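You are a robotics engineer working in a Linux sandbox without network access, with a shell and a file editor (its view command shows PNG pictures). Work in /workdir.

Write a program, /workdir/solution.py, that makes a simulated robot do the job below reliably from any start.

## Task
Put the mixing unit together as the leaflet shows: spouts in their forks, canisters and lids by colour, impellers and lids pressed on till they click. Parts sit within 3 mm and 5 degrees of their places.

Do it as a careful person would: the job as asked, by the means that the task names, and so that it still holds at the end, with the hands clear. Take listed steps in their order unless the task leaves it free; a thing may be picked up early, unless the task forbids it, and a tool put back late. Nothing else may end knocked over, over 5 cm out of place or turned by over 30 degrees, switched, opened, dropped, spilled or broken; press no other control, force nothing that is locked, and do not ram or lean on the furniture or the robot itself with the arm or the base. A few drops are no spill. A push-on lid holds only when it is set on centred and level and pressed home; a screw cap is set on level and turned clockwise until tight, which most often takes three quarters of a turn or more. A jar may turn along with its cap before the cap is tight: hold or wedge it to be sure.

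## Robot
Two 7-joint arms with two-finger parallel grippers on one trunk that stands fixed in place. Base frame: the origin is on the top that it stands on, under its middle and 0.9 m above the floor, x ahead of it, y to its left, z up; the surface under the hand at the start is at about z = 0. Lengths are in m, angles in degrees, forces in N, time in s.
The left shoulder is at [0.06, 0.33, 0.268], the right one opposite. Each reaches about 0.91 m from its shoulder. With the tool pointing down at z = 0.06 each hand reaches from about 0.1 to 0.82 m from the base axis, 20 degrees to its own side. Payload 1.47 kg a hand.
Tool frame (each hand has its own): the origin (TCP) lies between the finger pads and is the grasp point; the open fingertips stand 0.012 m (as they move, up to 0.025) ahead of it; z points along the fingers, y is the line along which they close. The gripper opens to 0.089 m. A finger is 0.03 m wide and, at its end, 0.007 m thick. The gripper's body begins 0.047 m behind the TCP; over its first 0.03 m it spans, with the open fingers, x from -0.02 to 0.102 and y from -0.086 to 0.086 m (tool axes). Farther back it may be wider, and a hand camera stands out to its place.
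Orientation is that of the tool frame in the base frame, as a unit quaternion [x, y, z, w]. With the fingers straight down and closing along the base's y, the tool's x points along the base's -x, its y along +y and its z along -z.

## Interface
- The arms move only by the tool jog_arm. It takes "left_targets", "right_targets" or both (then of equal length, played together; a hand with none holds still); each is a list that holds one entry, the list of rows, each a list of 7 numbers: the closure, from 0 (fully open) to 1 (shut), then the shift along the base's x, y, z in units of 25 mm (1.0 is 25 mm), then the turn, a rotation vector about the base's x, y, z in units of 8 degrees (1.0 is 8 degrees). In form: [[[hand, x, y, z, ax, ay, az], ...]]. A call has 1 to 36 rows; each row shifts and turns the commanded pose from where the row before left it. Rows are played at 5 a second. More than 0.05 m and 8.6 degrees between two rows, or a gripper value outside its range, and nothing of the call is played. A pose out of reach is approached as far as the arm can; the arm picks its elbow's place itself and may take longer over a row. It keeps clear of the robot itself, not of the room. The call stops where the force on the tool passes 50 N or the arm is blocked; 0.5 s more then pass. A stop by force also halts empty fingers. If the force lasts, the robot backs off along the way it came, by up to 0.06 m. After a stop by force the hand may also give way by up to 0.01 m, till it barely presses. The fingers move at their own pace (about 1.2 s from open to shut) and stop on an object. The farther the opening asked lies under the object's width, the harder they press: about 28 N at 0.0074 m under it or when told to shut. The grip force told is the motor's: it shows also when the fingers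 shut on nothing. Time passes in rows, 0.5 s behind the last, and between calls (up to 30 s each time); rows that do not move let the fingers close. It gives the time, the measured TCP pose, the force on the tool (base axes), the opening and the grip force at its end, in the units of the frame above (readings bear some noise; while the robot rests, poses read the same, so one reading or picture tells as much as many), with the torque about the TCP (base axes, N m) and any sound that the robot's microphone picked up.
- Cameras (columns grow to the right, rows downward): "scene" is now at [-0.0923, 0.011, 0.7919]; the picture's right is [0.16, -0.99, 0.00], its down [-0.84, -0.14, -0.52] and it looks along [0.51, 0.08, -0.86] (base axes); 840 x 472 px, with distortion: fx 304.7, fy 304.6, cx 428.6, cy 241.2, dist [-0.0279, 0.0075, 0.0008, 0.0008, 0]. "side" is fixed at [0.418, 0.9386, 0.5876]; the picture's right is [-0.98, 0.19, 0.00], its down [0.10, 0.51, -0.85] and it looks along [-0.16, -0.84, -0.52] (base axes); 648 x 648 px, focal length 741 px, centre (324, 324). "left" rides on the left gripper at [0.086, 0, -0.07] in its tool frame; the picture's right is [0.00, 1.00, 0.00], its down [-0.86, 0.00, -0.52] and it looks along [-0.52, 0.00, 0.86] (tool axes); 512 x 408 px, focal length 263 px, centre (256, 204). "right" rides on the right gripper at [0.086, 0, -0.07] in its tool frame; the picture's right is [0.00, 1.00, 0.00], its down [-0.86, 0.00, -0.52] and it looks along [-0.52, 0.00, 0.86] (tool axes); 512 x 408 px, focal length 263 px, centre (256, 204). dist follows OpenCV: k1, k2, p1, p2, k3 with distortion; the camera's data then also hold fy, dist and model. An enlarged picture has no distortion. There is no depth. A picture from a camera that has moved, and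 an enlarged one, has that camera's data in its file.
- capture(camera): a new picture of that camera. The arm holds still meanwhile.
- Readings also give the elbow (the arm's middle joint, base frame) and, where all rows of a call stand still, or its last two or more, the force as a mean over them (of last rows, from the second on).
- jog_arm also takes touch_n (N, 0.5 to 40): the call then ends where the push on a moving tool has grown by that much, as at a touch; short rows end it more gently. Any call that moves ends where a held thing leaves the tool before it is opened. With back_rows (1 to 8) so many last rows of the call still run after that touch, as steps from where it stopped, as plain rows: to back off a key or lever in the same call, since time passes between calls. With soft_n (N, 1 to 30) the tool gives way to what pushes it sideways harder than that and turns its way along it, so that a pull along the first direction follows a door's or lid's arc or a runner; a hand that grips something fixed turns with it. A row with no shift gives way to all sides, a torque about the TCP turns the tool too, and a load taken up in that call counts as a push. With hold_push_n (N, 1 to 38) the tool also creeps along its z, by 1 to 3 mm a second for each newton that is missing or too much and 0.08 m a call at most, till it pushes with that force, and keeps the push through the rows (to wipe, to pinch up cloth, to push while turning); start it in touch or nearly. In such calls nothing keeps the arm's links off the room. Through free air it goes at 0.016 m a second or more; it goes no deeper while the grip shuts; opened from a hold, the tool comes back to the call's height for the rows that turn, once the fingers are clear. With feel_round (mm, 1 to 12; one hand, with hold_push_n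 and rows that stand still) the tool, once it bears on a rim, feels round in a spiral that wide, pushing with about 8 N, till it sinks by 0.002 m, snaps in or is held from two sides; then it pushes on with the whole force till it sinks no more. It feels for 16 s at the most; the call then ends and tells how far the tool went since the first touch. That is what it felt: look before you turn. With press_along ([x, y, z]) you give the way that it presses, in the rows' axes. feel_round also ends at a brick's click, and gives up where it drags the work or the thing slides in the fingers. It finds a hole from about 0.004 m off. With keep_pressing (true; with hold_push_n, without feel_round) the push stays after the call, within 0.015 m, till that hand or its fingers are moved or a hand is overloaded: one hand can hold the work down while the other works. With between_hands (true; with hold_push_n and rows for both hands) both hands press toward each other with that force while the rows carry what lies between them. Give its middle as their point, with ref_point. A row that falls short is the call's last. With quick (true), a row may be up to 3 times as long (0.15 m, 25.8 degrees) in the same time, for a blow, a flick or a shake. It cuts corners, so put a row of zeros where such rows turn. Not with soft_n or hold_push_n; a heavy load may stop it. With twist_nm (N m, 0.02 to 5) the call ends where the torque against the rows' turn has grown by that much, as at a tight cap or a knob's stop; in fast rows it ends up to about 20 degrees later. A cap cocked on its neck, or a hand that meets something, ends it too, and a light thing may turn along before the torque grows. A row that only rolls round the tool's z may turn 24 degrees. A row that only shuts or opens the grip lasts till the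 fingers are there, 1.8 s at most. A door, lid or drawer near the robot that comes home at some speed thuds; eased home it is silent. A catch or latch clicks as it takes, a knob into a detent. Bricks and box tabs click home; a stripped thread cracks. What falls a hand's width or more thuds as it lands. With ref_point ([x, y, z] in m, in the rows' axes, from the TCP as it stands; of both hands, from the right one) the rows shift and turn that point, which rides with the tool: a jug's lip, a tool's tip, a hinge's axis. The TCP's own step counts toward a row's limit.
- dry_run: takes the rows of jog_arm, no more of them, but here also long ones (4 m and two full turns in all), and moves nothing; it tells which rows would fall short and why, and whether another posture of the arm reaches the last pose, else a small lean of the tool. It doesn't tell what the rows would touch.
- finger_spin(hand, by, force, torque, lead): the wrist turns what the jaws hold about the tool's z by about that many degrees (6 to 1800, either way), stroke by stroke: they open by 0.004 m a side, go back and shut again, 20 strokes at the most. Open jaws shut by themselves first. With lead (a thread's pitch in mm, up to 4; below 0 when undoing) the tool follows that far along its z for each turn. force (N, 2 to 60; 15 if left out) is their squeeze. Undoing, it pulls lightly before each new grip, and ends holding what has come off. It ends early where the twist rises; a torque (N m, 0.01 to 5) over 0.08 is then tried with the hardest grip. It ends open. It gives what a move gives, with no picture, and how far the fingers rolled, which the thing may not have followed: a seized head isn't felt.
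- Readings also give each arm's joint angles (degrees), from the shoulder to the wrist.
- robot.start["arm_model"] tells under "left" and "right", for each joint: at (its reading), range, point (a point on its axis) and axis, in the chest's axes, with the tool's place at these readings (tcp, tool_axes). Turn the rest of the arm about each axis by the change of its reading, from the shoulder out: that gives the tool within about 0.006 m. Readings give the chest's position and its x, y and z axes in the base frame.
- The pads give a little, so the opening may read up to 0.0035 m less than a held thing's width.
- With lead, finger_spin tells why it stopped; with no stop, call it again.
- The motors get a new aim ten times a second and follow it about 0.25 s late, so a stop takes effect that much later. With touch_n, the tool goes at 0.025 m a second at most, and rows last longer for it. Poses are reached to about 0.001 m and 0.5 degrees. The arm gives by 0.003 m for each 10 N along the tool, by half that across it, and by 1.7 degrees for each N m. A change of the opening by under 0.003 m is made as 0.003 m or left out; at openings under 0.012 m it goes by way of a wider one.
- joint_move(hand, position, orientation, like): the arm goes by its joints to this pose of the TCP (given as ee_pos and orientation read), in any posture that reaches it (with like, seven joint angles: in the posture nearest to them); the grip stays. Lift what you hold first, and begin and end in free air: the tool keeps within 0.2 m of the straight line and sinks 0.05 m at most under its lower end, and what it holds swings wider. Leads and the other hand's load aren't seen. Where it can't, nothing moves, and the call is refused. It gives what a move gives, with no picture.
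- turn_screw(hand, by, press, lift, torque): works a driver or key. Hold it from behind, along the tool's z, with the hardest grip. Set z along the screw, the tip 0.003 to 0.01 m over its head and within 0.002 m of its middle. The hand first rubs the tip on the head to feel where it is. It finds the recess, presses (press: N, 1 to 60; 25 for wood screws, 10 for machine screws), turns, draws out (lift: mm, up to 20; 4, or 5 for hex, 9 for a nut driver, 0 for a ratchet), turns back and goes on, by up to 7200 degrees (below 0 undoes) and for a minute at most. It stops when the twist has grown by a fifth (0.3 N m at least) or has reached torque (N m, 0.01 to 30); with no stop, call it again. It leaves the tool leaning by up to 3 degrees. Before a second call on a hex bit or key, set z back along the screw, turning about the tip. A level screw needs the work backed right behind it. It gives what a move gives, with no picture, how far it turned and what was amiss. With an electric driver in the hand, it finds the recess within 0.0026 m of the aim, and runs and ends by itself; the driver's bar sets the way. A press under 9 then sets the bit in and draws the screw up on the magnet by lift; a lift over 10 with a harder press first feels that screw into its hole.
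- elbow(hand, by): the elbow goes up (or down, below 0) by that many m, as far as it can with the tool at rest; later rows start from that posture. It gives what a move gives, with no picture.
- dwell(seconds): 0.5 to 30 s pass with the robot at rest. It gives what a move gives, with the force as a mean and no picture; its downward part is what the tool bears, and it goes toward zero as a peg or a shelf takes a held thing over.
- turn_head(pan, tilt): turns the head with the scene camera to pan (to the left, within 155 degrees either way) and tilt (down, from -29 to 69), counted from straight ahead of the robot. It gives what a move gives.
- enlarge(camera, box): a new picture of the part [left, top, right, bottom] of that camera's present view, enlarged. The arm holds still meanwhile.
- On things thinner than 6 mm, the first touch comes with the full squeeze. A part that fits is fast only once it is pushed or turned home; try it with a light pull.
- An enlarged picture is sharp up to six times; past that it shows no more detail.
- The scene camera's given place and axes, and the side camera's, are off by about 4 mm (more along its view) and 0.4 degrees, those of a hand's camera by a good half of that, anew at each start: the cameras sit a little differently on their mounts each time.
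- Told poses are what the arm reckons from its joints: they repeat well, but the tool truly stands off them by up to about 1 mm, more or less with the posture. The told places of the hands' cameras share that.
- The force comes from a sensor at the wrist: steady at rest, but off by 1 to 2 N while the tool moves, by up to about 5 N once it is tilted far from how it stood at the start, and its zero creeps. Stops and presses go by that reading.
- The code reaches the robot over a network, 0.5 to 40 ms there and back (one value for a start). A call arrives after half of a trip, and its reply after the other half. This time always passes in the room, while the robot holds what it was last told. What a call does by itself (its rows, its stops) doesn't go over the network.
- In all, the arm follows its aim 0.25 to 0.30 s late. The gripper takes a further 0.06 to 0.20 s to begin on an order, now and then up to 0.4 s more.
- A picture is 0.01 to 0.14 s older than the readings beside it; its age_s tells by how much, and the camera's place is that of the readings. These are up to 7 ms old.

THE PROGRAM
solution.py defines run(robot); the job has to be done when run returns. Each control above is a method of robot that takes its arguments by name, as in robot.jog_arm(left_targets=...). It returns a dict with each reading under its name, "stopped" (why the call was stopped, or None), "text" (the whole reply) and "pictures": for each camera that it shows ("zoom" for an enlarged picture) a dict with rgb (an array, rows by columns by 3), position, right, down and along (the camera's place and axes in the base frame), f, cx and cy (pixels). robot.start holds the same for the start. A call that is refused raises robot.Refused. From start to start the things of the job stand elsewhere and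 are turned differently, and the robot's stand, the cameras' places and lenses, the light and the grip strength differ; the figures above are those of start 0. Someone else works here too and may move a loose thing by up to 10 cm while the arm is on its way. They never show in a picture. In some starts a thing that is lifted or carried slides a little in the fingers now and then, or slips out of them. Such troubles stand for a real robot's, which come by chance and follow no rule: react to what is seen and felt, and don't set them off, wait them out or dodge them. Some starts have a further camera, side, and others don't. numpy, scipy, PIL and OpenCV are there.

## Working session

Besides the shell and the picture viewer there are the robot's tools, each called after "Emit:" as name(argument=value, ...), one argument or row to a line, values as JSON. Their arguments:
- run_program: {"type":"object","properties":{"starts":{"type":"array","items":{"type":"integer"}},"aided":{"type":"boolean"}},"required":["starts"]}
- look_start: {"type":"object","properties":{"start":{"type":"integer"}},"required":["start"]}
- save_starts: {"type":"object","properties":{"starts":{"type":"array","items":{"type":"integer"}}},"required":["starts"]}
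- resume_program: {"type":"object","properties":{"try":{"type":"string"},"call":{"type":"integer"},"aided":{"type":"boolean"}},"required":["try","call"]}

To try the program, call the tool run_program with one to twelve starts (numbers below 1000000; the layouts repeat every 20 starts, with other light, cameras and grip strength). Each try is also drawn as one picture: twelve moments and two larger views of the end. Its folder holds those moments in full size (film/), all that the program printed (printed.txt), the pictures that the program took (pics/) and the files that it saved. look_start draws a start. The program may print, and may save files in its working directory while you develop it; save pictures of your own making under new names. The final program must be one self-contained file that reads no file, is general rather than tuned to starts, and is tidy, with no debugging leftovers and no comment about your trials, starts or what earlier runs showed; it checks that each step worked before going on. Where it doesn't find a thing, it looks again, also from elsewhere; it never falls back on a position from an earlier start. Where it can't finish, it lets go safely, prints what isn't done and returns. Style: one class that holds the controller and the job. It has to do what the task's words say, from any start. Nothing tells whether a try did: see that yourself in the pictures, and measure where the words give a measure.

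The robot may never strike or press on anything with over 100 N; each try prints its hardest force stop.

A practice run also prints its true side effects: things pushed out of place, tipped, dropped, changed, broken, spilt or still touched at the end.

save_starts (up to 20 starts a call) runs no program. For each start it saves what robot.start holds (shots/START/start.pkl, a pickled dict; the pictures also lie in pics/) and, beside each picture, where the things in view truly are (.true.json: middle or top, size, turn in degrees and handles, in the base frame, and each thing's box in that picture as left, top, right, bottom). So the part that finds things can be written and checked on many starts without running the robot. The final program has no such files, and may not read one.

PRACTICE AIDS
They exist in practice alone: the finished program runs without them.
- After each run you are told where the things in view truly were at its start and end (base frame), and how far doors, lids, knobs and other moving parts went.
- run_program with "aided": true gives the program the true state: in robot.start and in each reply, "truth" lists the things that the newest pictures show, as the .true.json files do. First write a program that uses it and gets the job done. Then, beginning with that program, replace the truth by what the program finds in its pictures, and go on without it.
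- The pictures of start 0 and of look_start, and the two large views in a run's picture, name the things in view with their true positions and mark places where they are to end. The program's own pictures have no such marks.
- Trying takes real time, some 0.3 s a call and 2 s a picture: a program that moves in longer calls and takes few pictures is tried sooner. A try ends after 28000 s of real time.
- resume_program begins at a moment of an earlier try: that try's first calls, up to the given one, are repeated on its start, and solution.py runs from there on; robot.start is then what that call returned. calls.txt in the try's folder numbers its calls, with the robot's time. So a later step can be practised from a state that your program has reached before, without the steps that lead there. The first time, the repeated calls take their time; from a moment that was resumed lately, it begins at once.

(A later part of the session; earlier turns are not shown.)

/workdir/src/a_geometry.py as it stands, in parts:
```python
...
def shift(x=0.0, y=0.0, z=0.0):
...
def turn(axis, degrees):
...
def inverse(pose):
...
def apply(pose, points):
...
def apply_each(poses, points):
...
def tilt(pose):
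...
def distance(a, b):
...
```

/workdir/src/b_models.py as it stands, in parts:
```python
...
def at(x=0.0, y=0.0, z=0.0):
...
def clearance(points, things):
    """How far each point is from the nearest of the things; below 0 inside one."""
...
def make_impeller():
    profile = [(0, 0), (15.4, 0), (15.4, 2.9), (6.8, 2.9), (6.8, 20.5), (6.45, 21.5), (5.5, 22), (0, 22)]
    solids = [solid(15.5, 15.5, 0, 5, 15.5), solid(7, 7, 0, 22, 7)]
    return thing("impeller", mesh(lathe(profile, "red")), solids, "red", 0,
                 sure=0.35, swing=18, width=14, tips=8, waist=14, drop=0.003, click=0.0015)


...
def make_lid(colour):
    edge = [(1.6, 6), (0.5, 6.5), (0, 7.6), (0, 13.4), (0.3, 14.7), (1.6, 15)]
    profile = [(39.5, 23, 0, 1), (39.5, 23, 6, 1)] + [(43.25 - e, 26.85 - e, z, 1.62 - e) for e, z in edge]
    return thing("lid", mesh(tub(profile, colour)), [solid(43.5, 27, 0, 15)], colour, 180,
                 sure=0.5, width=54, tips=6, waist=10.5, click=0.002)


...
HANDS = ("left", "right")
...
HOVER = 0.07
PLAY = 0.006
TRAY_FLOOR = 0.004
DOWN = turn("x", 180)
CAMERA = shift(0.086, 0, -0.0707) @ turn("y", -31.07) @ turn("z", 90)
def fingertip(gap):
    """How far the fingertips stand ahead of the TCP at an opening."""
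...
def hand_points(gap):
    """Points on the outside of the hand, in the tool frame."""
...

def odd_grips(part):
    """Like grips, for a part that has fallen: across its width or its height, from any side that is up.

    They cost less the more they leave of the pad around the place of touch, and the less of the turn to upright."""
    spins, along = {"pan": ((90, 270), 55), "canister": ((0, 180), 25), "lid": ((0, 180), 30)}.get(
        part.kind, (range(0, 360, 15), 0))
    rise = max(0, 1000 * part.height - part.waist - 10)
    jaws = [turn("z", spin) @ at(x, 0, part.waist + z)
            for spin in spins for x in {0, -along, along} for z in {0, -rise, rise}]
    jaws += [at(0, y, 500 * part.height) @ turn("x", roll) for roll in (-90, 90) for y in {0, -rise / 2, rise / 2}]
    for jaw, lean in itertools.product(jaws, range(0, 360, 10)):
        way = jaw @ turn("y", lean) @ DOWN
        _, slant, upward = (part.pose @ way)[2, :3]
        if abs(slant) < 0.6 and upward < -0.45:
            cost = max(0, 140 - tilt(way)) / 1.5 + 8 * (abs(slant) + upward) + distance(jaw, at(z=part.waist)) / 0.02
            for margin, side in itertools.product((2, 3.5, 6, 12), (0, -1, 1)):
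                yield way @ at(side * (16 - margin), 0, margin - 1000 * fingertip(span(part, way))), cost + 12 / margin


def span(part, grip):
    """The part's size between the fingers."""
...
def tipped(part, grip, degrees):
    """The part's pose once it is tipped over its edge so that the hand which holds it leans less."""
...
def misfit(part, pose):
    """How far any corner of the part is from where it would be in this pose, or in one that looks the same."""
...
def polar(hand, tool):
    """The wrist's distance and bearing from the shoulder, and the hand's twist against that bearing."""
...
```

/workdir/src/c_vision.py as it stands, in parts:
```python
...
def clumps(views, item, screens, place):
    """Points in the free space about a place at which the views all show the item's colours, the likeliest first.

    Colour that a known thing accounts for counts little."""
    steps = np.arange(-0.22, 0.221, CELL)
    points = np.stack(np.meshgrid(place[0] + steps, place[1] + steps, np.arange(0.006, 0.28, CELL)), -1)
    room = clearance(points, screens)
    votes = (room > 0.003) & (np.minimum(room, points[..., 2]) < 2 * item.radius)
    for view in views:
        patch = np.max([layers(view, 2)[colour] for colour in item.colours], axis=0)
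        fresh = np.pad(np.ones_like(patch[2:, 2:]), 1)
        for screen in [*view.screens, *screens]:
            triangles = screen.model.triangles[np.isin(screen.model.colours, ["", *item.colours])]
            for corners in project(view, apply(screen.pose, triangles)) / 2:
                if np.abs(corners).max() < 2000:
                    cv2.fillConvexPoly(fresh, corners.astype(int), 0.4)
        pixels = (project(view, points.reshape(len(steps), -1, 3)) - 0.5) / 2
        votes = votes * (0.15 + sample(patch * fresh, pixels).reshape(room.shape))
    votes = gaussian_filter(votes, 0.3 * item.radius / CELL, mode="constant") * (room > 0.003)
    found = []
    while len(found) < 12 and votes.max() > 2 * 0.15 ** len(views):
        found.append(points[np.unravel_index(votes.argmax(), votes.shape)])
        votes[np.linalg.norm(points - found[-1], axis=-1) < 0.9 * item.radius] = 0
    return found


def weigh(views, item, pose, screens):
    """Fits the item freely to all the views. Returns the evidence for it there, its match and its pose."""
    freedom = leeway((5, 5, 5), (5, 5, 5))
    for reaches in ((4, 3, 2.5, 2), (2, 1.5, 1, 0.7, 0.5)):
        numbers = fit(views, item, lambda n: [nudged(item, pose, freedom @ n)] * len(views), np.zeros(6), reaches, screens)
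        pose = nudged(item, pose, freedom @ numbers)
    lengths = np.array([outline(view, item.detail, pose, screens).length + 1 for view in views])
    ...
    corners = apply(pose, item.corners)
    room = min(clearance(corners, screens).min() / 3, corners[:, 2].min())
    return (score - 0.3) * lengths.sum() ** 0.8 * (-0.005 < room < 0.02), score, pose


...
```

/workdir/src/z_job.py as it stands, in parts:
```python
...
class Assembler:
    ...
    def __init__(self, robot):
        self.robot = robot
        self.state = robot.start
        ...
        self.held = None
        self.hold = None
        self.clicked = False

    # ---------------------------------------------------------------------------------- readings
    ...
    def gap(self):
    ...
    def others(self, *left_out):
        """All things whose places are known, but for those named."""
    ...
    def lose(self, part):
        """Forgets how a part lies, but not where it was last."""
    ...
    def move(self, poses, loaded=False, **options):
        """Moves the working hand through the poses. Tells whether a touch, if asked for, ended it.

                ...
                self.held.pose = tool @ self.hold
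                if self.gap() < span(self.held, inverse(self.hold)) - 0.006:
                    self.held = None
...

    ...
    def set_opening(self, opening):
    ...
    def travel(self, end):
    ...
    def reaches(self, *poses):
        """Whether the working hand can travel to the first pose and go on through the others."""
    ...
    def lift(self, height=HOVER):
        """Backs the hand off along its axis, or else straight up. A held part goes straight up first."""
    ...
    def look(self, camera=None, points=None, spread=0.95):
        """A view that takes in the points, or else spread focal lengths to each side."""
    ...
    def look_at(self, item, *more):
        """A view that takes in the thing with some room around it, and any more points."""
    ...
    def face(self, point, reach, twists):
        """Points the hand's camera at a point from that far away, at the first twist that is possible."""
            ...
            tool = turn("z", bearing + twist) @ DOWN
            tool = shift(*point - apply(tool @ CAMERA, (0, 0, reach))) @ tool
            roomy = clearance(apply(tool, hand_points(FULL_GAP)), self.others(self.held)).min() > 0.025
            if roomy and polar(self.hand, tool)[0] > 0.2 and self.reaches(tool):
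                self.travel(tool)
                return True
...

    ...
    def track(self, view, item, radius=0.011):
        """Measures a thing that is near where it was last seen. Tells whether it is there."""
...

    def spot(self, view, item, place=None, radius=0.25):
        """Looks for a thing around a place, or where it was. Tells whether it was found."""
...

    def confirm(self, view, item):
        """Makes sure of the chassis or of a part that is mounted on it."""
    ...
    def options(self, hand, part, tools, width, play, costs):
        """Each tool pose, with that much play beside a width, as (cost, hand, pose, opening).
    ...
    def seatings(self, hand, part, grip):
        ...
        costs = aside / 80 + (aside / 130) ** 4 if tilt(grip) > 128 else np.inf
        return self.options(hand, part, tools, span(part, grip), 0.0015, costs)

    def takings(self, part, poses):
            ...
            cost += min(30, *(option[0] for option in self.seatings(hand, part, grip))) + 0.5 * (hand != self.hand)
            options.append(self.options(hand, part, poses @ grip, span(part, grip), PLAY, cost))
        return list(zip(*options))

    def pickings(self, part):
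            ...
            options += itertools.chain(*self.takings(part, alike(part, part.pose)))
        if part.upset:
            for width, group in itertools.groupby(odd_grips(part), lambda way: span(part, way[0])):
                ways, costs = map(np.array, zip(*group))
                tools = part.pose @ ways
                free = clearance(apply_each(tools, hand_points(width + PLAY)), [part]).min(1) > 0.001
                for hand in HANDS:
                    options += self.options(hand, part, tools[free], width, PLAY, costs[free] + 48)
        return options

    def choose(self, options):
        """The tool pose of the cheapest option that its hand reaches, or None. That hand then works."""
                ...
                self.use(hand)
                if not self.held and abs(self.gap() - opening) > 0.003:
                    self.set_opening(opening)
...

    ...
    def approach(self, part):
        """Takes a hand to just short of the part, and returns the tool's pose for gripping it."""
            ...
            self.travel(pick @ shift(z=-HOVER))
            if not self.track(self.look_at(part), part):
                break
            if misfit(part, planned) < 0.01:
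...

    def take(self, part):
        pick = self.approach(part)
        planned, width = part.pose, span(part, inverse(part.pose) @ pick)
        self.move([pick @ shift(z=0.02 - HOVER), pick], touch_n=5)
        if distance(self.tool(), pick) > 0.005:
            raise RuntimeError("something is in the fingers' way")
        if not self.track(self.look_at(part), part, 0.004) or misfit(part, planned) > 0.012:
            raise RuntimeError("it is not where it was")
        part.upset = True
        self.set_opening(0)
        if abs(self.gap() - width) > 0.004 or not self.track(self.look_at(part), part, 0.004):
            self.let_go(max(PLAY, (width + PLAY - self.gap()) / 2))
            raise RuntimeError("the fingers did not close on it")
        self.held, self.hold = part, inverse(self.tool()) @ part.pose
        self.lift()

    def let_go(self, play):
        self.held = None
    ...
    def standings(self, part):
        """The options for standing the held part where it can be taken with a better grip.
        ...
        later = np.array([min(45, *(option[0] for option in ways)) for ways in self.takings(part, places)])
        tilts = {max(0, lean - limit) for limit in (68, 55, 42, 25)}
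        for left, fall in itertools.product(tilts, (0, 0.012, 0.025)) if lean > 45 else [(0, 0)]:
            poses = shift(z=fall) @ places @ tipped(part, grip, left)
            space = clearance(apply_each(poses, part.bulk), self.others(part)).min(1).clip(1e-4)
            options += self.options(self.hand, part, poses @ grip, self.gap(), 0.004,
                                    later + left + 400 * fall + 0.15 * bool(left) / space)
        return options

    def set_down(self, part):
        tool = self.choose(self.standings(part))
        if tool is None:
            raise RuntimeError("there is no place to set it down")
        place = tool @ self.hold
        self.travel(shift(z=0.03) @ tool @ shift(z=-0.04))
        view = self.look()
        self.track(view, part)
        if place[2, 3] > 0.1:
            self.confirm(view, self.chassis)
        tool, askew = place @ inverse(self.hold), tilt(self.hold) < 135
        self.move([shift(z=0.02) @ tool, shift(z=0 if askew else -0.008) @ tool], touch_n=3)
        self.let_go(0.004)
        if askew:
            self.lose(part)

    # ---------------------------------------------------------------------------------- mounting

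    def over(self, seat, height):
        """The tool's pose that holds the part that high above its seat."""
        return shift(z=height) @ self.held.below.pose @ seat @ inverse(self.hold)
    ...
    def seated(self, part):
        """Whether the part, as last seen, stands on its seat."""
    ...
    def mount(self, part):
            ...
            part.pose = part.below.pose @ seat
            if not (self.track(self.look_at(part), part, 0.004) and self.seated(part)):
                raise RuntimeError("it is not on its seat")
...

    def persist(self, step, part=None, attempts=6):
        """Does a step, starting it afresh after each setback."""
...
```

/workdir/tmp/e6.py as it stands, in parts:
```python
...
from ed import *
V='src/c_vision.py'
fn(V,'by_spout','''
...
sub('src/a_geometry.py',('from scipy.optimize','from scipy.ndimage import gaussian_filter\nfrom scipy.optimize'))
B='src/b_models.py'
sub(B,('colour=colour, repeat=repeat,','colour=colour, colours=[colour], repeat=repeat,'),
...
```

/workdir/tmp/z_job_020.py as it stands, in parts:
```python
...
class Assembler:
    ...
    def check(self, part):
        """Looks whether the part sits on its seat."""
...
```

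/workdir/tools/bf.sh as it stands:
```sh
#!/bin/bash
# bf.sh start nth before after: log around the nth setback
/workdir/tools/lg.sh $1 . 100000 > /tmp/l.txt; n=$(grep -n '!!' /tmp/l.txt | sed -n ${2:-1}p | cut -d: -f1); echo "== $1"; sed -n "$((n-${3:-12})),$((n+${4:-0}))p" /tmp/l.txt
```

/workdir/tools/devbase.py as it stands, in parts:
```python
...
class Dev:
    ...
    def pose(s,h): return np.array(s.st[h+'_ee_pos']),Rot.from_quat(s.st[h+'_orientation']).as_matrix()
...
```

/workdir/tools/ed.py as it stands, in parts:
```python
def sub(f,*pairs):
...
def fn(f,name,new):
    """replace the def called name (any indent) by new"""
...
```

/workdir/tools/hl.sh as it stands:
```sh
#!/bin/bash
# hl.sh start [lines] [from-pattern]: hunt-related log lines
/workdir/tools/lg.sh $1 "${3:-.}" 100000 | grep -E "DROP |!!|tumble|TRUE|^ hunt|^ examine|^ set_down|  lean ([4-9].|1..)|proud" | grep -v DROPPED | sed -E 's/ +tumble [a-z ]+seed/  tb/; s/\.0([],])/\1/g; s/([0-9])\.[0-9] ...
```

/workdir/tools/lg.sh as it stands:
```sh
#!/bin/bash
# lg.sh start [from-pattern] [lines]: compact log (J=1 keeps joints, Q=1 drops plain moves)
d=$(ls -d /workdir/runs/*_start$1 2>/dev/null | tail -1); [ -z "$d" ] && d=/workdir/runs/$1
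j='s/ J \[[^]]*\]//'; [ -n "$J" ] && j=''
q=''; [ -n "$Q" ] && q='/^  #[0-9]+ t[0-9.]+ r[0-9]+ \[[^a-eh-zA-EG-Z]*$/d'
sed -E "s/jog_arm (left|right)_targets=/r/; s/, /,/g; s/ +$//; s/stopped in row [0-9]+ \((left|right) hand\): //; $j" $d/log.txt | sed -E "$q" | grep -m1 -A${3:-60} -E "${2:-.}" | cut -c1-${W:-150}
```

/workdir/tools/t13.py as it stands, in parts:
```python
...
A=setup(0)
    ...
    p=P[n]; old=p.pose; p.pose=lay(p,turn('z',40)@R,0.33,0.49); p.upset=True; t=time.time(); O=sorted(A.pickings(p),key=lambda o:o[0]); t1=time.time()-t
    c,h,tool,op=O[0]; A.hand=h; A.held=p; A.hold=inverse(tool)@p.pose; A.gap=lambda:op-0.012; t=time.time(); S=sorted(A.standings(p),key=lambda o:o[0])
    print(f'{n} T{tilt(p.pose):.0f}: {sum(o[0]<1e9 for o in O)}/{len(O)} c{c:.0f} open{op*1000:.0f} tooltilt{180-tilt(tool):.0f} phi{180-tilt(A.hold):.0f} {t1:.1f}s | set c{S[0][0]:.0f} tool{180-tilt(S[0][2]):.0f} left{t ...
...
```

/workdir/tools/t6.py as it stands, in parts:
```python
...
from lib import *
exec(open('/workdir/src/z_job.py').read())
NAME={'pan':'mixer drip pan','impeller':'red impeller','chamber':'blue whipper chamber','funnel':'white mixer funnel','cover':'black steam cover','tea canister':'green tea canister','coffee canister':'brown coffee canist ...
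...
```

View /workdir/tmp/m.png

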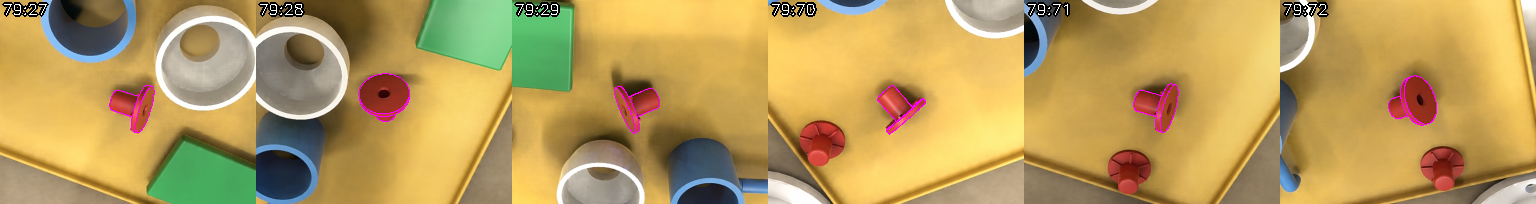

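```bash
cd /workdir && export OMP_NUM_THREADS=1 && cd tools && python - <<'E'
from ed import *
M='src/b_models.py'; J='src/z_job.py'; V='src/c_vision.py'
sub(M,('[(39.5, 23, 0, 1), (39.5, 23, 6, 1)]','[(38.8, 22, z, 0.8) for z in (0.5, 6)]'),
('width=14, tips=8, waist=14','width=14, tips=8, waist=2'))
fn(M,'span','')
fn(M,'odd_grips','''
def jaws(part):
    """Where the fingers can close on a part: the width there, and frames whose y is the line of closing."""
    spins, along = {"pan": ((90, 270), 55), "canister": ((0, 180), 25), "lid": ((0, 180), 30)}.get(
        part.kind, (range(0, 360, 15), 0))
    levels = {"impeller": {31: [2], 14: [18]}, "chamber": {47: [10, 21, 32]}, "canister": {52: [15, 35, 55]}}
    for width, heights in levels.get(part.kind, {part.width: [part.waist]}).items():
        yield width / 1000, [turn("z", spin) @ at(x, 0, z)
                             for spin in spins for x in {0, -along, along} for z in heights]
    yield part.height, [turn("z", spin) @ at(0, part.width / 2 - 7, 500 * part.height) @ turn("x", roll)
                        for spin in spins for roll in (-90, 90)]


def odd_grips(part, width, frames):
    """Like grips, for a part that has fallen: from any side that is up and where the part lets the fingers by.

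    They cost less the more pad is left around the place of touch, and the less of the turn to upright."""
    tip = fingertip(width)
    skin = np.r_[part.corners, part.model.triangles.mean(1)]
    for frame, lean in itertools.product(frames, range(0, 360, 10)):
        way = frame @ turn("y", lean) @ DOWN
        _, slant, upward = (part.pose @ way)[2, :3]
        if abs(slant) > 0.6 or upward > -0.45:
            continue
        cost = max(0, 140 - tilt(way)) / 1.5 + 8 * (abs(slant) + upward) + distance(frame, at(z=part.waist)) / 0.01
        for margin, side in itertools.product((2, 3.5, 6, 11), (0, -1, 1)):
            grip = way @ at(side * (16 - margin), 0, margin - 1000 * tip)
            x, y, z = apply(inverse(grip), skin).T
            if not np.any((abs(x) < 0.018) & (z < tip + 0.002) & ((abs(y) > width / 2 + 0.002) | (z < -0.04))):
                yield grip, cost + 12 / margin
''')
sub(J,('''        self.hold = None
''','''        self.hold = None
        self.width = None
'''),
('span(self.held, inverse(self.hold)) - 0.006','self.width - 0.006'),
('tools, span(part, grip), 0.0015','tools, part.width / 1000, 0.0015'),
('poses @ grip, span(part, grip), PLAY','poses @ grip, part.width / 1000, PLAY'),
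('''        if part.upset:
            for width, group in itertools.groupby(odd_grips(part), lambda way: span(part, way[0])):
                ways, costs = map(np.array, zip(*group))
                tools = part.pose @ ways
                free = clearance(apply_each(tools, hand_points(width + PLAY)), [part]).min(1) > 0.001
                for hand in HANDS:
                    options += self.options(hand, part, tools[free], width, PLAY, costs[free] + 48)
''','''        for width, frames in jaws(part) if part.upset else []:
            if ways := list(odd_grips(part, width, frames)):
                tools, costs = map(np.array, zip(*ways))
                for hand in HANDS:
                    options += self.options(hand, part, part.pose @ tools, width, PLAY, costs + 48)
'''),
('if not self.held and abs(self.gap() - opening) > 0.003:','if not self.held and self.opening[hand] != opening:'),
('''            tool = shift(*point - apply(tool @ CAMERA, (0, 0, reach))) @ tool
''','''            tool = shift(*point - apply(tool @ CAMERA, (0, 0, reach))) @ tool
            radius, outward, _ = polar(self.hand, tool)
            tool = shift(*max(0, 0.22 - radius) * turn("z", outward)[:3, 0]) @ tool
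'''),
('if roomy and polar(self.hand, tool)[0] > 0.2 and self.reaches(tool):','if roomy and self.reaches(tool):'),
('attempts=6','attempts=8'))
fn(J,'take','''
    def take(self, part):
        pick = self.approach(part)
        planned, width = part.pose, self.opening[self.hand] - 2 * PLAY
        self.move([pick @ shift(z=0.02 - HOVER), pick], touch_n=5)
        if distance(self.tool(), pick) > 0.005:
            raise RuntimeError("something is in the fingers' way")
        if not self.check(part, 0.004) or misfit(part, planned) > 0.012:
            raise RuntimeError("it is not where it was")
        part.upset = True
        self.set_opening(0)
        if abs(self.gap() - width) > 0.004 or not self.check(part, 0.004):
            self.let_go(max(PLAY, (width + PLAY - self.gap()) / 2))
            raise RuntimeError("the fingers did not close on it")
        self.held, self.hold, self.width = part, inverse(self.tool()) @ part.pose, width
        self.lift()
''')
sub(J,('''    def spot(self, view, item''','''    def check(self, part, radius):
        """Looks at a part and measures it. Tells whether it is there; a toppled one is left to the touch."""
        return self.track(self.look_at(part), part, radius) or tilt(part.pose) > 40

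    def spot(self, view, item'''),
('''            if not self.track(self.look_at(part), part):
''','''            if not self.check(part, 0.011):
'''),
('self.track(self.look_at(part), part, 0.004) and self.seated(part)','self.check(part, 0.004) and self.seated(part)'),
('''        tilts = {max(0, lean - limit) for limit in (68, 55, 42, 25)}
        for left, fall in itertools.product(tilts, (0, 0.012, 0.025)) if lean > 45 else [(0, 0)]:
            poses = shift(z=fall) @ places @ tipped(part, grip, left)
            space = clearance(apply_each(poses, part.bulk), self.others(part)).min(1).clip(1e-4)
''','''        ways = itertools.product({max(0, lean - limit) for limit in (68, 55, 42, 25)}, (0, 0.012, 0.025))
        if abs(grip[2, 1]) > 0.7:  # A finger is under its foot, so it must nearly balance on its edge.
            ways = [(np.degrees(np.arctan2(part.width / 1000, part.height)) - 8, 0)]
        for left, fall in ways:
            poses = shift(z=fall) @ places @ tipped(part, grip, left)
            bulk = apply_each(poses, part.bulk)
            space = np.minimum(clearance(bulk, self.others(part)), -clearance(bulk, self.trays)).min(1).clip(1e-4)
'''),
('later + left + 400 * fall + 0.15 * bool(left) / space','later + left + 500 * fall + 0.15 * bool(left) / space'))
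fn(J,'set_down','''
    def set_down(self, part):
        tool = self.choose(self.standings(part))
        if tool is None:
            raise RuntimeError("there is no place to set it down")
        place = tool @ self.hold
        on_bay = place[2, 3] > 0.12
        level = tilt(place) < 1 and (on_bay or place[2, 3] < 2 * TRAY_FLOOR)
        self.travel(shift(z=0.03) @ tool @ shift(z=-0.04))
        if level:
            view = self.look()
            self.track(view, part)
            if on_bay:
                self.confirm(view, self.chassis)
            tool = shift(z=-0.008) @ place @ inverse(self.hold)
        self.move([shift(z=0.028) @ tool, tool], touch_n=3)
        self.let_go(0.004)
        if not level:
            self.lose(part)
''')
sub(V,('''    room = min(clearance(corners, screens).min() / 3, corners[:, 2].min())
    return (score - 0.3) * lengths.sum() ** 0.8 * (-0.005 < room < 0.02), score, pose
''','''    room = min(clearance(corners, screens).min() + 0.009, corners[:, 2].min())
    rests = np.interp(room, (-0.007, -0.0005, 0.02, 0.06), (0, 1, 1, 0))
    return (score - 0.3) * lengths.sum() ** 0.8 * rests, score, pose
'''),
('''    found = []
    while len(found) < 12 and votes.max() > 2 * 0.15 ** len(views):
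''','''    votes *= (votes > 2 * 0.15 ** len(views)) * np.exp(-np.linalg.norm((points - place)[..., :2], axis=-1) / 0.12)
    found = []
    while len(found) < 10 and votes.any():
'''))
sub('tools/t13.py',("A.gap=lambda:op-0.012;","A.gap=lambda:op-0.012; A.width=op-0.012;"))
E
python t13.py; python - <<'E'
from lib import *
C=THINGS['chassis']; C.pose=np.eye(4); S=[C]
for p in list(THINGS.values())[3:]:
    p.pose=p.below.pose@p.seat; print(p.name,round(clearance(apply(p.pose,p.corners),S).min()*1000,1),end='; '); S.append(p)
E
```

```text
pan T180: 353/1832 c106 open60 tooltilt60 phi120 0.5s | set c80 tool68 left52 n170 2.0s
pan T90: 347/1040 c76 open32 tooltilt0 phi90 0.3s | set c76 tool31 left59 n10 1.7s
tea impeller T116: 337/16568 c62 open43 tooltilt56 phi60 4.6s | set c40 tool42 left18 n455 2.4s
tea chamber T90: 4751/18568 c48 open59 tooltilt50 phi40 5.5s | set c12 tool40 left0 n153 2.8s
tea chamber T180: 3860/12728 c102 open59 tooltilt60 phi120 3.7s | set c98 tool55 left65 n232 3.0s
tea funnel T73: 3817/17232 c43 open67 tooltilt33 phi40 5.6s | set c3 tool40 left0 n343 1.1s
tea funnel T180: 1162/7488 c103 open67 tooltilt60 phi120 2.7s | set c91 tool55 left65 n349 1.3s
tea cover T180: 726/7488 c104 open67 tooltilt60 phi120 2.5s | set c91 tool42 left78 n365 1.3s
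tea canister T90: 335/884 c77 open82 tooltilt0 phi90 0.2s | set c33 tool61 left29 n67 3.2s
tea canister T90: 852/3176 c64 open64 tooltilt20 phi70 1.0s | set c26 tool55 left15 n763 3.5s
tea canister T180: 1425/3860 c107 open64 tooltilt60 phi120 1.2s | set c79 tool55 left65 n689 3.8s
tea lid T180: 137/1840 c115 open66 tooltilt60 phi120 0.6s | set c88 tool55 left65 n194 1.3s
pan -6.0; tea impeller -3.0; coffee impeller -3.0; tea chamber 0.0; coffee chamber 0.0; tea funnel -8.0; coffee funnel -8.0; tea cover -6.0; coffee cover -6.0; tea canister -10.0; coffee canister -10.0; tea lid -5.5; coffee lid -5.5; 
```

```bash
cd /workdir && sed -i 's/screens).min() + 0.009,/screens).min() + 0.012,/' src/c_vision.py && sed -i 's/^_SALT=.*/_SALT=0/' tools/drop.py && tools/build.sh tools/drop.py
```

```text
built
```

Emit:
run_program(
  starts=[60,63,66,79,64,67,70,72],
  aided=true,
)

```text
start 60: the program ran to its end; ended at 670 s after 323 calls; force stops 0; side effects: none; picture: runs/024_start60/film.png
truly, at the start (base frame, m): mixer chassis middle [0.222, 0.113, 0.063], turned 101.0 degrees; mixer drip pan middle [0.195, 0.36, 0.014], turned -90.0 degrees; blue whipper chamber middle [0.204, -0.08, 0.025], turned -90.0 degrees; white mixer funnel middle [0.293, -0.075, 0.023], turned -90.0 degrees; black steam cover middle [0.38, -0.075, 0.012], turned -90.0 degrees; green tea canister middle [0.306, 0.367, 0.039], turned 82.0 degrees; blue whipper chamber middle [0.204, -0.165, 0.025], turned -90.0 degrees; white mixer funnel middle [0.293, -0.162, 0.023], turned -90.0 degrees; black steam cover middle [0.38, -0.162, 0.012], turned -90.0 degrees; brown coffee canister middle [0.331, 0.293, 0.039], turned -90.0 degrees; red impeller middle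 [0.212, -0.255, 0.015], turned -45.0 degrees; green canister lid middle [0.36, -0.25, 0.012], turned -90.0 degrees; red impeller middle [0.265, -0.247, 0.015], turned -90.0 degrees; brown canister lid middle [0.317, 0.456, 0.012], turned 77.0 degrees; mixing unit leaflet middle [0.555, -0.18, 0.133], turned -90.0 degrees; yellow draining tray middle [0.28, -0.16, 0.006], turned -90.0 degrees
truly, at the end (base frame, m): mixer chassis middle [0.222, 0.113, 0.063], turned 100.0 degrees; mixer drip pan middle [0.311, 0.12, 0.022], turned -79.0 degrees; blue whipper chamber middle [0.204, -0.08, 0.025], turned -90.0 degrees; white mixer funnel middle [0.293, -0.075, 0.023], turned -90.0 degrees; black steam cover middle [0.38, -0.075, 0.012], turned -90.0 degrees; green tea canister middle [0.306, 0.367, 0.039], turned 83.0 degrees; blue whipper chamber middle [0.204, -0.165, 0.025], turned -90.0 degrees; white mixer funnel middle [0.293, -0.162, 0.023], turned -90.0 degrees; black steam cover middle [0.38, -0.162, 0.012], turned -90.0 degrees; brown coffee canister middle [0.331, 0.293, 0.039], turned -90.0 degrees; red impeller middle [0.212, -0.255, 0.015], turned -45.0 degrees; green canister lid middle [0.36, -0.25, 0.012], turned -90.0 degrees; red impeller middle [0.265, -0.247, 0.015], turned -90.0 degrees; brown canister lid middle [0.317, 0.456, 0.012], turned 77.0 degrees; chai jug middle [0.25, 0.691, 0.05], turned 90.0 degrees; sugar cube middle [0.243, 0.836, 0.01], turned 90.0 degrees
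pan: DROPPED
pan: something is in the fingers' way
pan: something is in the fingers' way
pan: it does not go home
pan: no hand can take it where it lies
pan: no hand can take it where it lies
pan: no hand can take it where it lies
pan: no hand can take it where it lies
Not mounted: pan, tea impeller, coffee impeller, tea chamber, coffee chamber, tea funnel, coffee funnel, tea cover, coffee cover, tea canister, coffee canister, tea lid, coffee lid

start 63: the program ran to its end; ended at 1066 s after 618 calls; force stops 0; side effects: none; picture: runs/024_start63/film.png
truly, at the start (base frame, m): mixer chassis middle [0.32, 0.21, 0.063], turned -90.0 degrees; mixer drip pan middle [0.258, 0.562, 0.014], turned -180.0 degrees; blue whipper chamber middle [0.254, 0.02, 0.025], turned -90.0 degrees; white mixer funnel middle [0.363, 0.041, 0.023], turned -50.0 degrees; black steam cover middle [0.452, 0.019, 0.013], turned -39.0 degrees; green tea canister middle [0.381, 0.48, 0.039], turned -90.0 degrees; blue whipper chamber middle [0.254, -0.065, 0.025], turned -90.0 degrees; white mixer funnel middle [0.343, -0.062, 0.023], turned -90.0 degrees; black steam cover middle [0.43, -0.062, 0.012], turned -90.0 degrees; brown coffee canister middle [0.381, 0.393, 0.039], turned -90.0 degrees; red impeller middle [0.207, -0.164, 0.015], turned -89.0 degrees; green canister lid middle [0.41, -0.15, 0.012], turned -90.0 degrees; red impeller middle [0.316, -0.131, 0.015], turned -130.0 degrees; brown canister lid middle [0.412, 0.578, 0.012], turned 100.0 degrees; mixing unit leaflet middle [0.605, -0.08, 0.133], turned -90.0 degrees; yellow draining tray middle [0.33, -0.06, 0.006], turned -90.0 degrees
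truly, at the end (base frame, m): mixer chassis middle [0.32, 0.21, 0.063], turned -90.0 degrees; mixer drip pan middle [0.233, 0.21, 0.018], turned -90.0 degrees; blue whipper chamber middle [0.281, 0.161, 0.061], turned -90.0 degrees; white mixer funnel middle [0.302, 0.16, 0.093], turned -80.0 degrees; black steam cover middle [0.302, 0.16, 0.114], turned 152.0 degrees; green tea canister middle [0.36, 0.26, 0.151], turned -90.0 degrees; blue whipper chamber middle [0.281, 0.26, 0.061], turned -90.0 degrees; white mixer funnel middle [0.301, 0.261, 0.093], turned 157.0 degrees; black steam cover middle [0.301, 0.26, 0.114], turned 100.0 degrees; brown coffee canister middle [0.36, 0.16, 0.151], turned -90.0 degrees; red impeller middle [0.302, 0.16, 0.059], turned 111.0 degrees; green canister lid middle [0.384, 0.26, 0.188], turned -90.0 degrees; red impeller middle [0.302, 0.26, 0.059], turned 71.0 degrees; brown canister lid middle [0.384, 0.16, 0.188], turned -91.0 degrees; chai jug middle [0.3, 0.791, 0.05], turned 90.0 degrees; yellow canister tray middle [0.33, 0.48, 0.006], turned -90.0 degrees
pan: DROPPED
coffee chamber: DROPPED
tea funnel: DROPPED
coffee canister: DROPPED
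tea lid: DROPPED
coffee lid: DROPPED

start 66: the simulator could not run this start; take another

start 79: the program ran to its end; ended at 1391 s after 668 calls; force stops 0; side effects: none; picture: runs/024_start79/film.png
truly, at the start (base frame, m): mixer chassis middle [0.27, 0.06, 0.063], turned -90.0 degrees; mixer drip pan middle [0.185, 0.377, 0.014], turned -97.0 degrees; blue whipper chamber middle [0.194, -0.118, 0.025], turned -36.0 degrees; white mixer funnel middle [0.293, -0.125, 0.023], turned -90.0 degrees; black steam cover middle [0.393, -0.122, 0.012], turned 173.0 degrees; green tea canister middle [0.331, 0.33, 0.039], turned -90.0 degrees; blue whipper chamber middle [0.204, -0.215, 0.025], turned -90.0 degrees; white mixer funnel middle [0.293, -0.212, 0.023], turned -90.0 degrees; black steam cover middle [0.384, -0.229, 0.012], turned 84.0 degrees; brown coffee canister middle [0.331, 0.243, 0.039], turned -90.0 degrees; red impeller middle [0.15, -0.273, 0.015], turned 136.0 degrees; green canister lid middle [0.36, -0.3, 0.012], turned -90.0 degrees; red impeller middle [0.232, -0.306, 0.015], turned -66.0 degrees; brown canister lid middle [0.316, 0.431, 0.012], turned 81.0 degrees; mixing unit leaflet middle [0.555, -0.23, 0.133], turned -90.0 degrees; yellow draining tray middle [0.28, -0.21, 0.006], turned -90.0 degrees
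truly, at the end (base frame, m): mixer chassis middle [0.27, 0.06, 0.063], turned -90.0 degrees; mixer drip pan middle [0.181, 0.06, 0.018], turned -90.0 degrees; blue whipper chamber middle [0.232, 0.01, 0.061], turned -90.0 degrees; white mixer funnel middle [0.293, -0.125, 0.023], turned -90.0 degrees; black steam cover middle [0.393, -0.122, 0.012], turned 173.0 degrees; green tea canister middle [0.331, 0.33, 0.039], turned -90.0 degrees; blue whipper chamber middle [-0.051, 0.156, 0.021], turned 131.0 degrees; white mixer funnel middle [0.223, -0.166, 0.023], turned 23.0 degrees; black steam cover middle [0.384, -0.229, 0.012], turned 84.0 degrees; brown coffee canister middle [0.331, 0.243, 0.039], turned -90.0 degrees; red impeller middle [0.252, 0.01, 0.059], turned -74.0 degrees; green canister lid middle [0.36, -0.3, 0.012], turned -90.0 degrees; red impeller middle [0.252, 0.11, 0.059], turned 67.0 degrees; brown canister lid middle [0.316, 0.431, 0.012], turned 81.0 degrees; chai jug middle [0.25, 0.641, 0.05], turned 90.0 degrees; teaspoon middle [0.36, 0.761, 0.002], turned 105.0 degrees
tea impeller: DROPPED
tea chamber: DROPPED
coffee chamber: it is not where it was
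coffee chamber: DROPPED
tea funnel: DROPPED
tea funnel: the chassis is not where it was
tea funnel: the chassis is not where it was
tea funnel: the chassis is not where it was
tea funnel: the chassis is not where it was
tea funnel: the chassis is not where it was
tea funnel: the chassis is not where it was
tea funnel: the chassis is not where it was
Not mounted: tea funnel, coffee funnel, tea cover, coffee cover, tea canister, coffee canister, tea lid, coffee lid

start 64: the program ran to its end; ended at 1339 s after 728 calls; force stops 1, the hardest at 50 N; side effects: none; picture: runs/024_start64/film.png
truly, at the start (base frame, m): mixer chassis middle [0.27, 0.11, 0.063], turned -90.0 degrees; mixer drip pan middle [0.195, 0.36, 0.014], turned -90.0 degrees; blue whipper chamber middle [0.202, -0.075, 0.025], turned 170.0 degrees; white mixer funnel middle [0.293, -0.075, 0.023], turned -90.0 degrees; black steam cover middle [0.38, -0.075, 0.012], turned -90.0 degrees; green tea canister middle [0.335, 0.378, 0.039], turned 106.0 degrees; blue whipper chamber middle [0.204, -0.165, 0.025], turned -90.0 degrees; white mixer funnel middle [0.293, -0.162, 0.023], turned -90.0 degrees; black steam cover middle [0.38, -0.162, 0.012], turned -90.0 degrees; brown coffee canister middle [0.331, 0.293, 0.039], turned -90.0 degrees; red impeller middle [0.19, -0.247, 0.015], turned -90.0 degrees; green canister lid middle [0.36, -0.25, 0.012], turned -90.0 degrees; red impeller middle [0.265, -0.247, 0.015], turned -90.0 degrees; brown canister lid middle [0.355, 0.467, 0.012], turned -90.0 degrees; mixing unit leaflet middle [0.555, -0.18, 0.133], turned -90.0 degrees; samosa middle [0.52, 0.165, 0.032], turned 90.0 degrees
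truly, at the end (base frame, m): mixer chassis middle [0.27, 0.11, 0.063], turned -90.0 degrees; mixer drip pan middle [0.182, 0.111, 0.018], turned -90.0 degrees; blue whipper chamber middle [0.232, 0.06, 0.061], turned -90.0 degrees; white mixer funnel middle [0.252, 0.061, 0.093], turned -126.0 degrees; black steam cover middle [0.253, 0.061, 0.114], turned 21.0 degrees; green tea canister middle [0.31, 0.16, 0.151], turned -90.0 degrees; blue whipper chamber middle [0.232, 0.16, 0.061], turned -90.0 degrees; white mixer funnel middle [0.253, 0.16, 0.093], turned 136.0 degrees; black steam cover middle [0.252, 0.16, 0.114], turned 86.0 degrees; brown coffee canister middle [0.31, 0.059, 0.151], turned -90.0 degrees; red impeller middle [0.252, 0.06, 0.059], turned 91.0 degrees; green canister lid middle [0.335, 0.16, 0.188], turned 90.0 degrees; red impeller middle [0.252, 0.16, 0.059], turned 65.0 degrees; brown canister lid middle [0.334, 0.059, 0.188], turned 90.0 degrees; chai jug middle [0.25, 0.691, 0.05], turned 90.0 degrees; sugar cube middle [0.243, 0.836, 0.01], turned 90.0 degrees
pan: DROPPED
pan: stopped in row 3 (left hand): the force on the tool passed its limit at 50 N (the readings are from after the stop); the commanded pose is now the measured one
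tea impeller: DROPPED
tea funnel: DROPPED
coffee funnel: DROPPED
tea canister: DROPPED

start 67: the program ran to its end; ended at 1214 s after 707 calls; force stops 0; side effects: none; picture: runs/024_start67/film.png
truly, at the start (base frame, m): mixer chassis middle [0.27, 0.11, 0.063], turned -90.0 degrees; mixer drip pan middle [0.197, 0.404, 0.014], turned -85.0 degrees; blue whipper chamber middle [0.204, -0.08, 0.025], turned -90.0 degrees; white mixer funnel middle [0.293, -0.075, 0.023], turned -90.0 degrees; black steam cover middle [0.392, -0.059, 0.012], turned 166.0 degrees; green tea canister middle [0.33, 0.38, 0.039], turned -90.0 degrees; blue whipper chamber middle [0.204, -0.165, 0.025], turned -90.0 degrees; white mixer funnel middle [0.293, -0.162, 0.023], turned -90.0 degrees; black steam cover middle [0.38, -0.162, 0.012], turned -90.0 degrees; brown coffee canister middle [0.331, 0.293, 0.039], turned -90.0 degrees; red impeller middle [0.151, -0.254, 0.015], turned -95.0 degrees; green canister lid middle [0.36, -0.25, 0.012], turned -90.0 degrees; red impeller middle [0.265, -0.247, 0.015], turned -90.0 degrees; brown canister lid middle [0.326, 0.467, 0.012], turned -165.0 degrees; mixing unit leaflet middle [0.555, -0.18, 0.133], turned -90.0 degrees; samosa middle [0.52, 0.165, 0.032], turned 90.0 degrees
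truly, at the end (base frame, m): mixer chassis middle [0.27, 0.11, 0.063], turned -90.0 degrees; mixer drip pan middle [0.182, 0.109, 0.018], turned 90.0 degrees; blue whipper chamber middle [0.231, 0.06, 0.061], turned -90.0 degrees; white mixer funnel middle [0.252, 0.061, 0.093], turned -30.0 degrees; black steam cover middle [0.252, 0.061, 0.114], turned -64.0 degrees; green tea canister middle [0.31, 0.16, 0.151], turned -90.0 degrees; blue whipper chamber middle [0.231, 0.159, 0.061], turned -90.0 degrees; white mixer funnel middle [0.252, 0.159, 0.093], turned 53.0 degrees; black steam cover middle [0.252, 0.159, 0.114], turned 20.0 degrees; brown coffee canister middle [0.31, 0.061, 0.151], turned -90.0 degrees; red impeller middle [0.252, 0.06, 0.059], turned 65.0 degrees; green canister lid middle [0.334, 0.16, 0.188], turned 90.0 degrees; red impeller middle [0.252, 0.16, 0.059], turned 171.0 degrees; brown canister lid middle [0.334, 0.061, 0.188], turned -90.0 degrees; chai jug middle [0.25, 0.691, 0.05], turned 90.0 degrees; sugar cube middle [0.243, 0.836, 0.01], turned 90.0 degrees
tea impeller: DROPPED
coffee chamber: it does not go onto its seat
coffee chamber: it does not go onto its seat
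tea funnel: DROPPED
tea canister: it slipped out of the fingers
tea canister: DROPPED
tea lid: it is not where it was

start 70: the program ran to its end; ended at 851 s after 533 calls; force stops 0; side effects: none; picture: runs/024_start70/film.png
truly, at the start (base frame, m): mixer chassis middle [0.27, 0.16, 0.063], turned -90.0 degrees; mixer drip pan middle [0.195, 0.41, 0.014], turned -90.0 degrees; blue whipper chamber middle [0.162, -0.032, 0.025], turned -107.0 degrees; white mixer funnel middle [0.293, -0.025, 0.023], turned -90.0 degrees; black steam cover middle [0.393, -0.007, 0.012], turned 135.0 degrees; green tea canister middle [0.33, 0.43, 0.039], turned -90.0 degrees; blue whipper chamber middle [0.204, -0.115, 0.025], turned -90.0 degrees; white mixer funnel middle [0.293, -0.112, 0.023], turned -90.0 degrees; black steam cover middle [0.399, -0.115, 0.012], turned 74.0 degrees; brown coffee canister middle [0.331, 0.343, 0.039], turned -90.0 degrees; red impeller middle [0.176, -0.183, 0.015], turned -138.0 degrees; green canister lid middle [0.36, -0.2, 0.012], turned -90.0 degrees; red impeller middle [0.25, -0.199, 0.015], turned -99.0 degrees; brown canister lid middle [0.247, 0.525, 0.012], turned -91.0 degrees; samosa middle [0.52, 0.215, 0.032], turned 90.0 degrees; mixing unit leaflet middle [0.555, -0.13, 0.133], turned -90.0 degrees
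truly, at the end (base frame, m): mixer chassis middle [0.27, 0.16, 0.063], turned -90.0 degrees; mixer drip pan middle [0.183, 0.16, 0.018], turned 90.0 degrees; blue whipper chamber middle [0.231, 0.11, 0.061], turned -90.0 degrees; white mixer funnel middle [0.251, 0.109, 0.093], turned -30.0 degrees; black steam cover middle [0.251, 0.109, 0.114], turned -114.0 degrees; green tea canister middle [0.309, 0.21, 0.151], turned -90.0 degrees; blue whipper chamber middle [0.231, 0.211, 0.061], turned -90.0 degrees; white mixer funnel middle [0.252, 0.211, 0.093], turned 10.0 degrees; black steam cover middle [0.252, 0.21, 0.114], turned -127.0 degrees; brown coffee canister middle [0.31, 0.11, 0.151], turned -90.0 degrees; red impeller middle [0.252, 0.11, 0.059], turned 89.0 degrees; green canister lid middle [0.333, 0.21, 0.188], turned 90.0 degrees; red impeller middle [0.252, 0.21, 0.059], turned 99.0 degrees; brown canister lid middle [0.334, 0.11, 0.188], turned 90.0 degrees; chai jug middle [0.25, 0.741, 0.05], turned 90.0 degrees; chai glass middle [0.476, 0.676, 0.048], turned 90.0 degrees
coffee impeller: DROPPED
coffee impeller: something is in the fingers' way
coffee impeller: something is in the fingers' way

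start 72: the program ran to its end; ended at 790 s after 341 calls; force stops 0; side effects: none; picture: runs/024_start72/film.png
truly, at the start (base frame, m): mixer chassis middle [0.27, 0.11, 0.063], turned -90.0 degrees; mixer drip pan middle [0.195, 0.36, 0.014], turned -90.0 degrees; blue whipper chamber middle [0.198, -0.063, 0.025], turned -176.0 degrees; white mixer funnel middle [0.293, -0.075, 0.023], turned -90.0 degrees; black steam cover middle [0.38, -0.075, 0.012], turned -90.0 degrees; green tea canister middle [0.33, 0.38, 0.039], turned -90.0 degrees; blue whipper chamber middle [0.204, -0.165, 0.025], turned -90.0 degrees; white mixer funnel middle [0.293, -0.162, 0.023], turned -90.0 degrees; black steam cover middle [0.38, -0.162, 0.012], turned -90.0 degrees; brown coffee canister middle [0.331, 0.293, 0.039], turned -90.0 degrees; red impeller middle [0.216, -0.272, 0.015], turned -19.0 degrees; green canister lid middle [0.346, -0.246, 0.012], turned 117.0 degrees; red impeller middle [0.265, -0.247, 0.015], turned -90.0 degrees; brown canister lid middle [0.339, 0.484, 0.012], turned -96.0 degrees; mixing unit leaflet middle [0.555, -0.18, 0.133], turned -90.0 degrees; yellow draining tray middle [0.28, -0.16, 0.006], turned -90.0 degrees
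truly, at the end (base frame, m): mixer chassis middle [0.27, 0.11, 0.063], turned -90.0 degrees; mixer drip pan middle [0.182, 0.11, 0.018], turned 90.0 degrees; blue whipper chamber middle [0.198, -0.063, 0.025], turned -176.0 degrees; white mixer funnel middle [0.293, -0.075, 0.023], turned -90.0 degrees; black steam cover middle [0.38, -0.075, 0.012], turned -90.0 degrees; green tea canister middle [0.33, 0.38, 0.039], turned -90.0 degrees; blue whipper chamber middle [0.204, -0.165, 0.025], turned -90.0 degrees; white mixer funnel middle [0.293, -0.162, 0.023], turned -90.0 degrees; black steam cover middle [0.38, -0.162, 0.012], turned -90.0 degrees; brown coffee canister middle [0.331, 0.293, 0.039], turned -90.0 degrees; red impeller middle [0.216, -0.272, 0.015], turned -19.0 degrees; green canister lid middle [0.346, -0.246, 0.012], turned 117.0 degrees; red impeller middle [0.29, -0.163, 0.019], turned -72.0 degrees; brown canister lid middle [0.339, 0.484, 0.012], turned -96.0 degrees; chai jug middle [0.25, 0.691, 0.05], turned 90.0 degrees; sugar cube middle [0.243, 0.836, 0.01], turned 90.0 degrees
tea impeller: DROPPED
tea impeller: no hand can take it where it lies
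tea impeller: no hand can take it where it lies
tea impeller: no hand can take it where it lies
tea impeller: no hand can take it where it lies
tea impeller: no hand can take it where it lies
tea impeller: no hand can take it where it lies
tea impeller: no hand can take it where it lies
Not mounted: tea impeller, coffee impeller, tea chamber, coffee chamber, tea funnel, coffee funnel, tea cover, coffee cover, tea canister, coffee canister, tea lid, coffee lid
```

```bash
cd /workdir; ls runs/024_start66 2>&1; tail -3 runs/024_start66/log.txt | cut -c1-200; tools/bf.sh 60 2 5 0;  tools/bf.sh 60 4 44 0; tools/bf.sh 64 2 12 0
```

```text
log.txt
pics
printed.txt
solution.py
    tumble pan seed [126.0, 44.0, 162.0] ev 6 0.35 (172.1,36.2,88.6 h0.6 t3.4) T177 8.5s
    tumble pan seed [174.0, 148.0, 70.0] ev 76 0.88 (115.6,98.8,20.1 h173.2 t1.0) T179 9.5s
 examine pan left
== 60
  #84 t189.9 r29 [211.5,354.7,109.5] F [0.2,-0.5,0.4] g 0.06
  #85 pic 22 left f357
    reg pan 0.90 d [-0.6 -0.5 0.0 0.0 0.0 0.0]
    pick left (207.3,325.9,44.7 h-96.4 t24.0) polar [   0.19   31.15 -127.52]
  #86 t191.5 r16 touch_n=5 [211.1,350.2,99.1] F [-0.2,-0.3,1.4] g 0.06 TOUCH
 !! something is in the fingers' way
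== 60
  #169 t362.0 r36 [353.2,169.0,304.7] F [0.1,-0.1,-0.5] g 0.06
  #170 t364.7 r11 [200.3,261.2,110.6] F [0.6,0.2,0.0] g 0.06
  #171 pic 40 right f405
    reg pan 0.86 d [0.3 0.3 0.0 0.0 0.0 0.5]
    pick right (200.7,260.0,39.7 h84.1 t0.0) polar [ 0.61 76.58  7.54]
  #172 t368.4 r15 touch_n=5 [200.6,259.9,39.6] F [0.1,0.0,-0.1] g 0.06
  #173 pic 41 right f263
    reg pan 0.65 d [-0.2 0.1 0.0 0.0 0.0 -0.1]
  #174 t371.4 r1 [200.6,260.0,39.9] F [-0.3,-0.3,0.4] g 0.0479
  #175 pic 42 right f263
    reg pan 0.78 d [0.2 0.2 0.0 0.0 0.0 -0.3]
  #177 t372.7 r3 [199.9,259.8,108.6] F [0.0,0.1,-1.2] g 0.0479
    lean 0
 bring pan right
  #179 t375.2 r9 [321.8,61.0,175.7] F [0.0,0.4,-1.0] g 0.0479
  #180 pic 43 right f269
    reg pan 0.82 d [-0.0 -0.0 -0.0 -0.0 -0.0 -0.0]
    reg chassis 0.77 d [-1.0 -0.4 0.0 0.0 0.0 0.5]
  #181 t380.6 r23 touch_n=6 [322.3,60.8,65.9] F [-0.1,0.2,-0.7] g 0.0479
  #182 pic 44 right f263
    reg pan 0.77 d [0.1 -7.4 -3.5 2.6 0.0 0.0]
    reg chassis 0.57 d [0.1 -0.3 0.0 0.0 0.0 -0.3]
  #183 t382.9 r2 touch_n=6 [324.1,51.2,65.1] F [0.2,0.1,-0.9] g 0.0479
  #184 pic 45 right f263
    reg pan 0.74 d [0.0 -0.0 0.0 0.0 -0.0 -0.0]
    reg chassis 0.62 d [-0.1 0.0 0.0 0.0 0.0 0.1]
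 insert pan right
  #185 t385.5 r3 touch_n=4 [323.4,51.7,55.3] F [0.6,0.2,1.0] g 0.0479
  #186 t386.3 r1 [323.2,51.6,55.3] F [-0.1,0.2,0.1] g 0.0479
    height 10.65
 let_go  right
  #187 t387.6 r1 [323.6,51.6,55.4] F [1.8,0.1,0.0] g 0.0509
  #189 t388.8 r3 [324.0,49.1,100.7] F [0.2,0.0,-0.2] g 0.0513
  #190 pic 46 right f402
    reg pan 0.70 d [-1.8 3.8 0.0 -0.0 0.0 0.2]
 press pan right
  #191 t391.2 r1 [324.2,49.4,100.7] F [0.0,0.2,-0.6] g 0.0
  #193 t392.7 r4 [310.9,124.9,77.5] F [-0.1,0.2,-0.2] g 0.0
  #194 t393.5 r1 [311.5,125.2,64.9] F [0.1,0.0,-0.1] g 0.0
  #195 t394.9 r4 touch_n=3 [310.5,125.7,56.6] F [0.1,-0.2,0.5] g 0.0 TOUCH
  #196 t395.6 r1 [310.6,125.9,56.5] F [-0.5,-0.9,3.7] g 0.0
  #197 t396.4 r1 [310.6,126.0,56.5] F [-1.6,-1.4,6.8] g 0.0
  #198 t397.1 r1 [310.6,125.6,56.6] F [0.3,-0.1,0.2] g 0.0
  #199 t397.9 r1 [310.2,123.8,92.0] F [0.0,0.1,-0.5] g 0.0
 !! it does not go home
== 64
    lean 0
 bring pan left
  #123 t313.1 r15 [182.0,109.9,174.0] F [0.3,-0.3,-0.3] g 0.0479
  #124 pic 32 left f269
    reg pan 0.74 d [-0.0 -0.0 -0.0 0.0 -0.0 0.0]
    reg chassis 0.82 d [0.5 -0.5 0.0 0.0 0.0 0.3]
  #125 t319.6 r23 touch_n=6 [181.6,110.6,64.2] F [0.1,-0.4,-0.2] g 0.0479
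  #126 pic 33 left f272
    reg pan 0.70 d [-0.0 0.0 -0.0 0.0 0.0 -0.0]
    reg chassis 0.50 d [-0.2 -0.4 0.0 0.0 0.0 -0.0]
 insert pan left
  #127 t322.2 r3 touch_n=4 [182.1,110.7,54.8] F [-0.5,-0.6,0.7] g 0.0479 the force on the tool passed its limit at 50 N (the readings are from after t
 !! the force on the tool passed its limit at 50 N (the readings are from after the stop); the commanded pose is now the measured one
```

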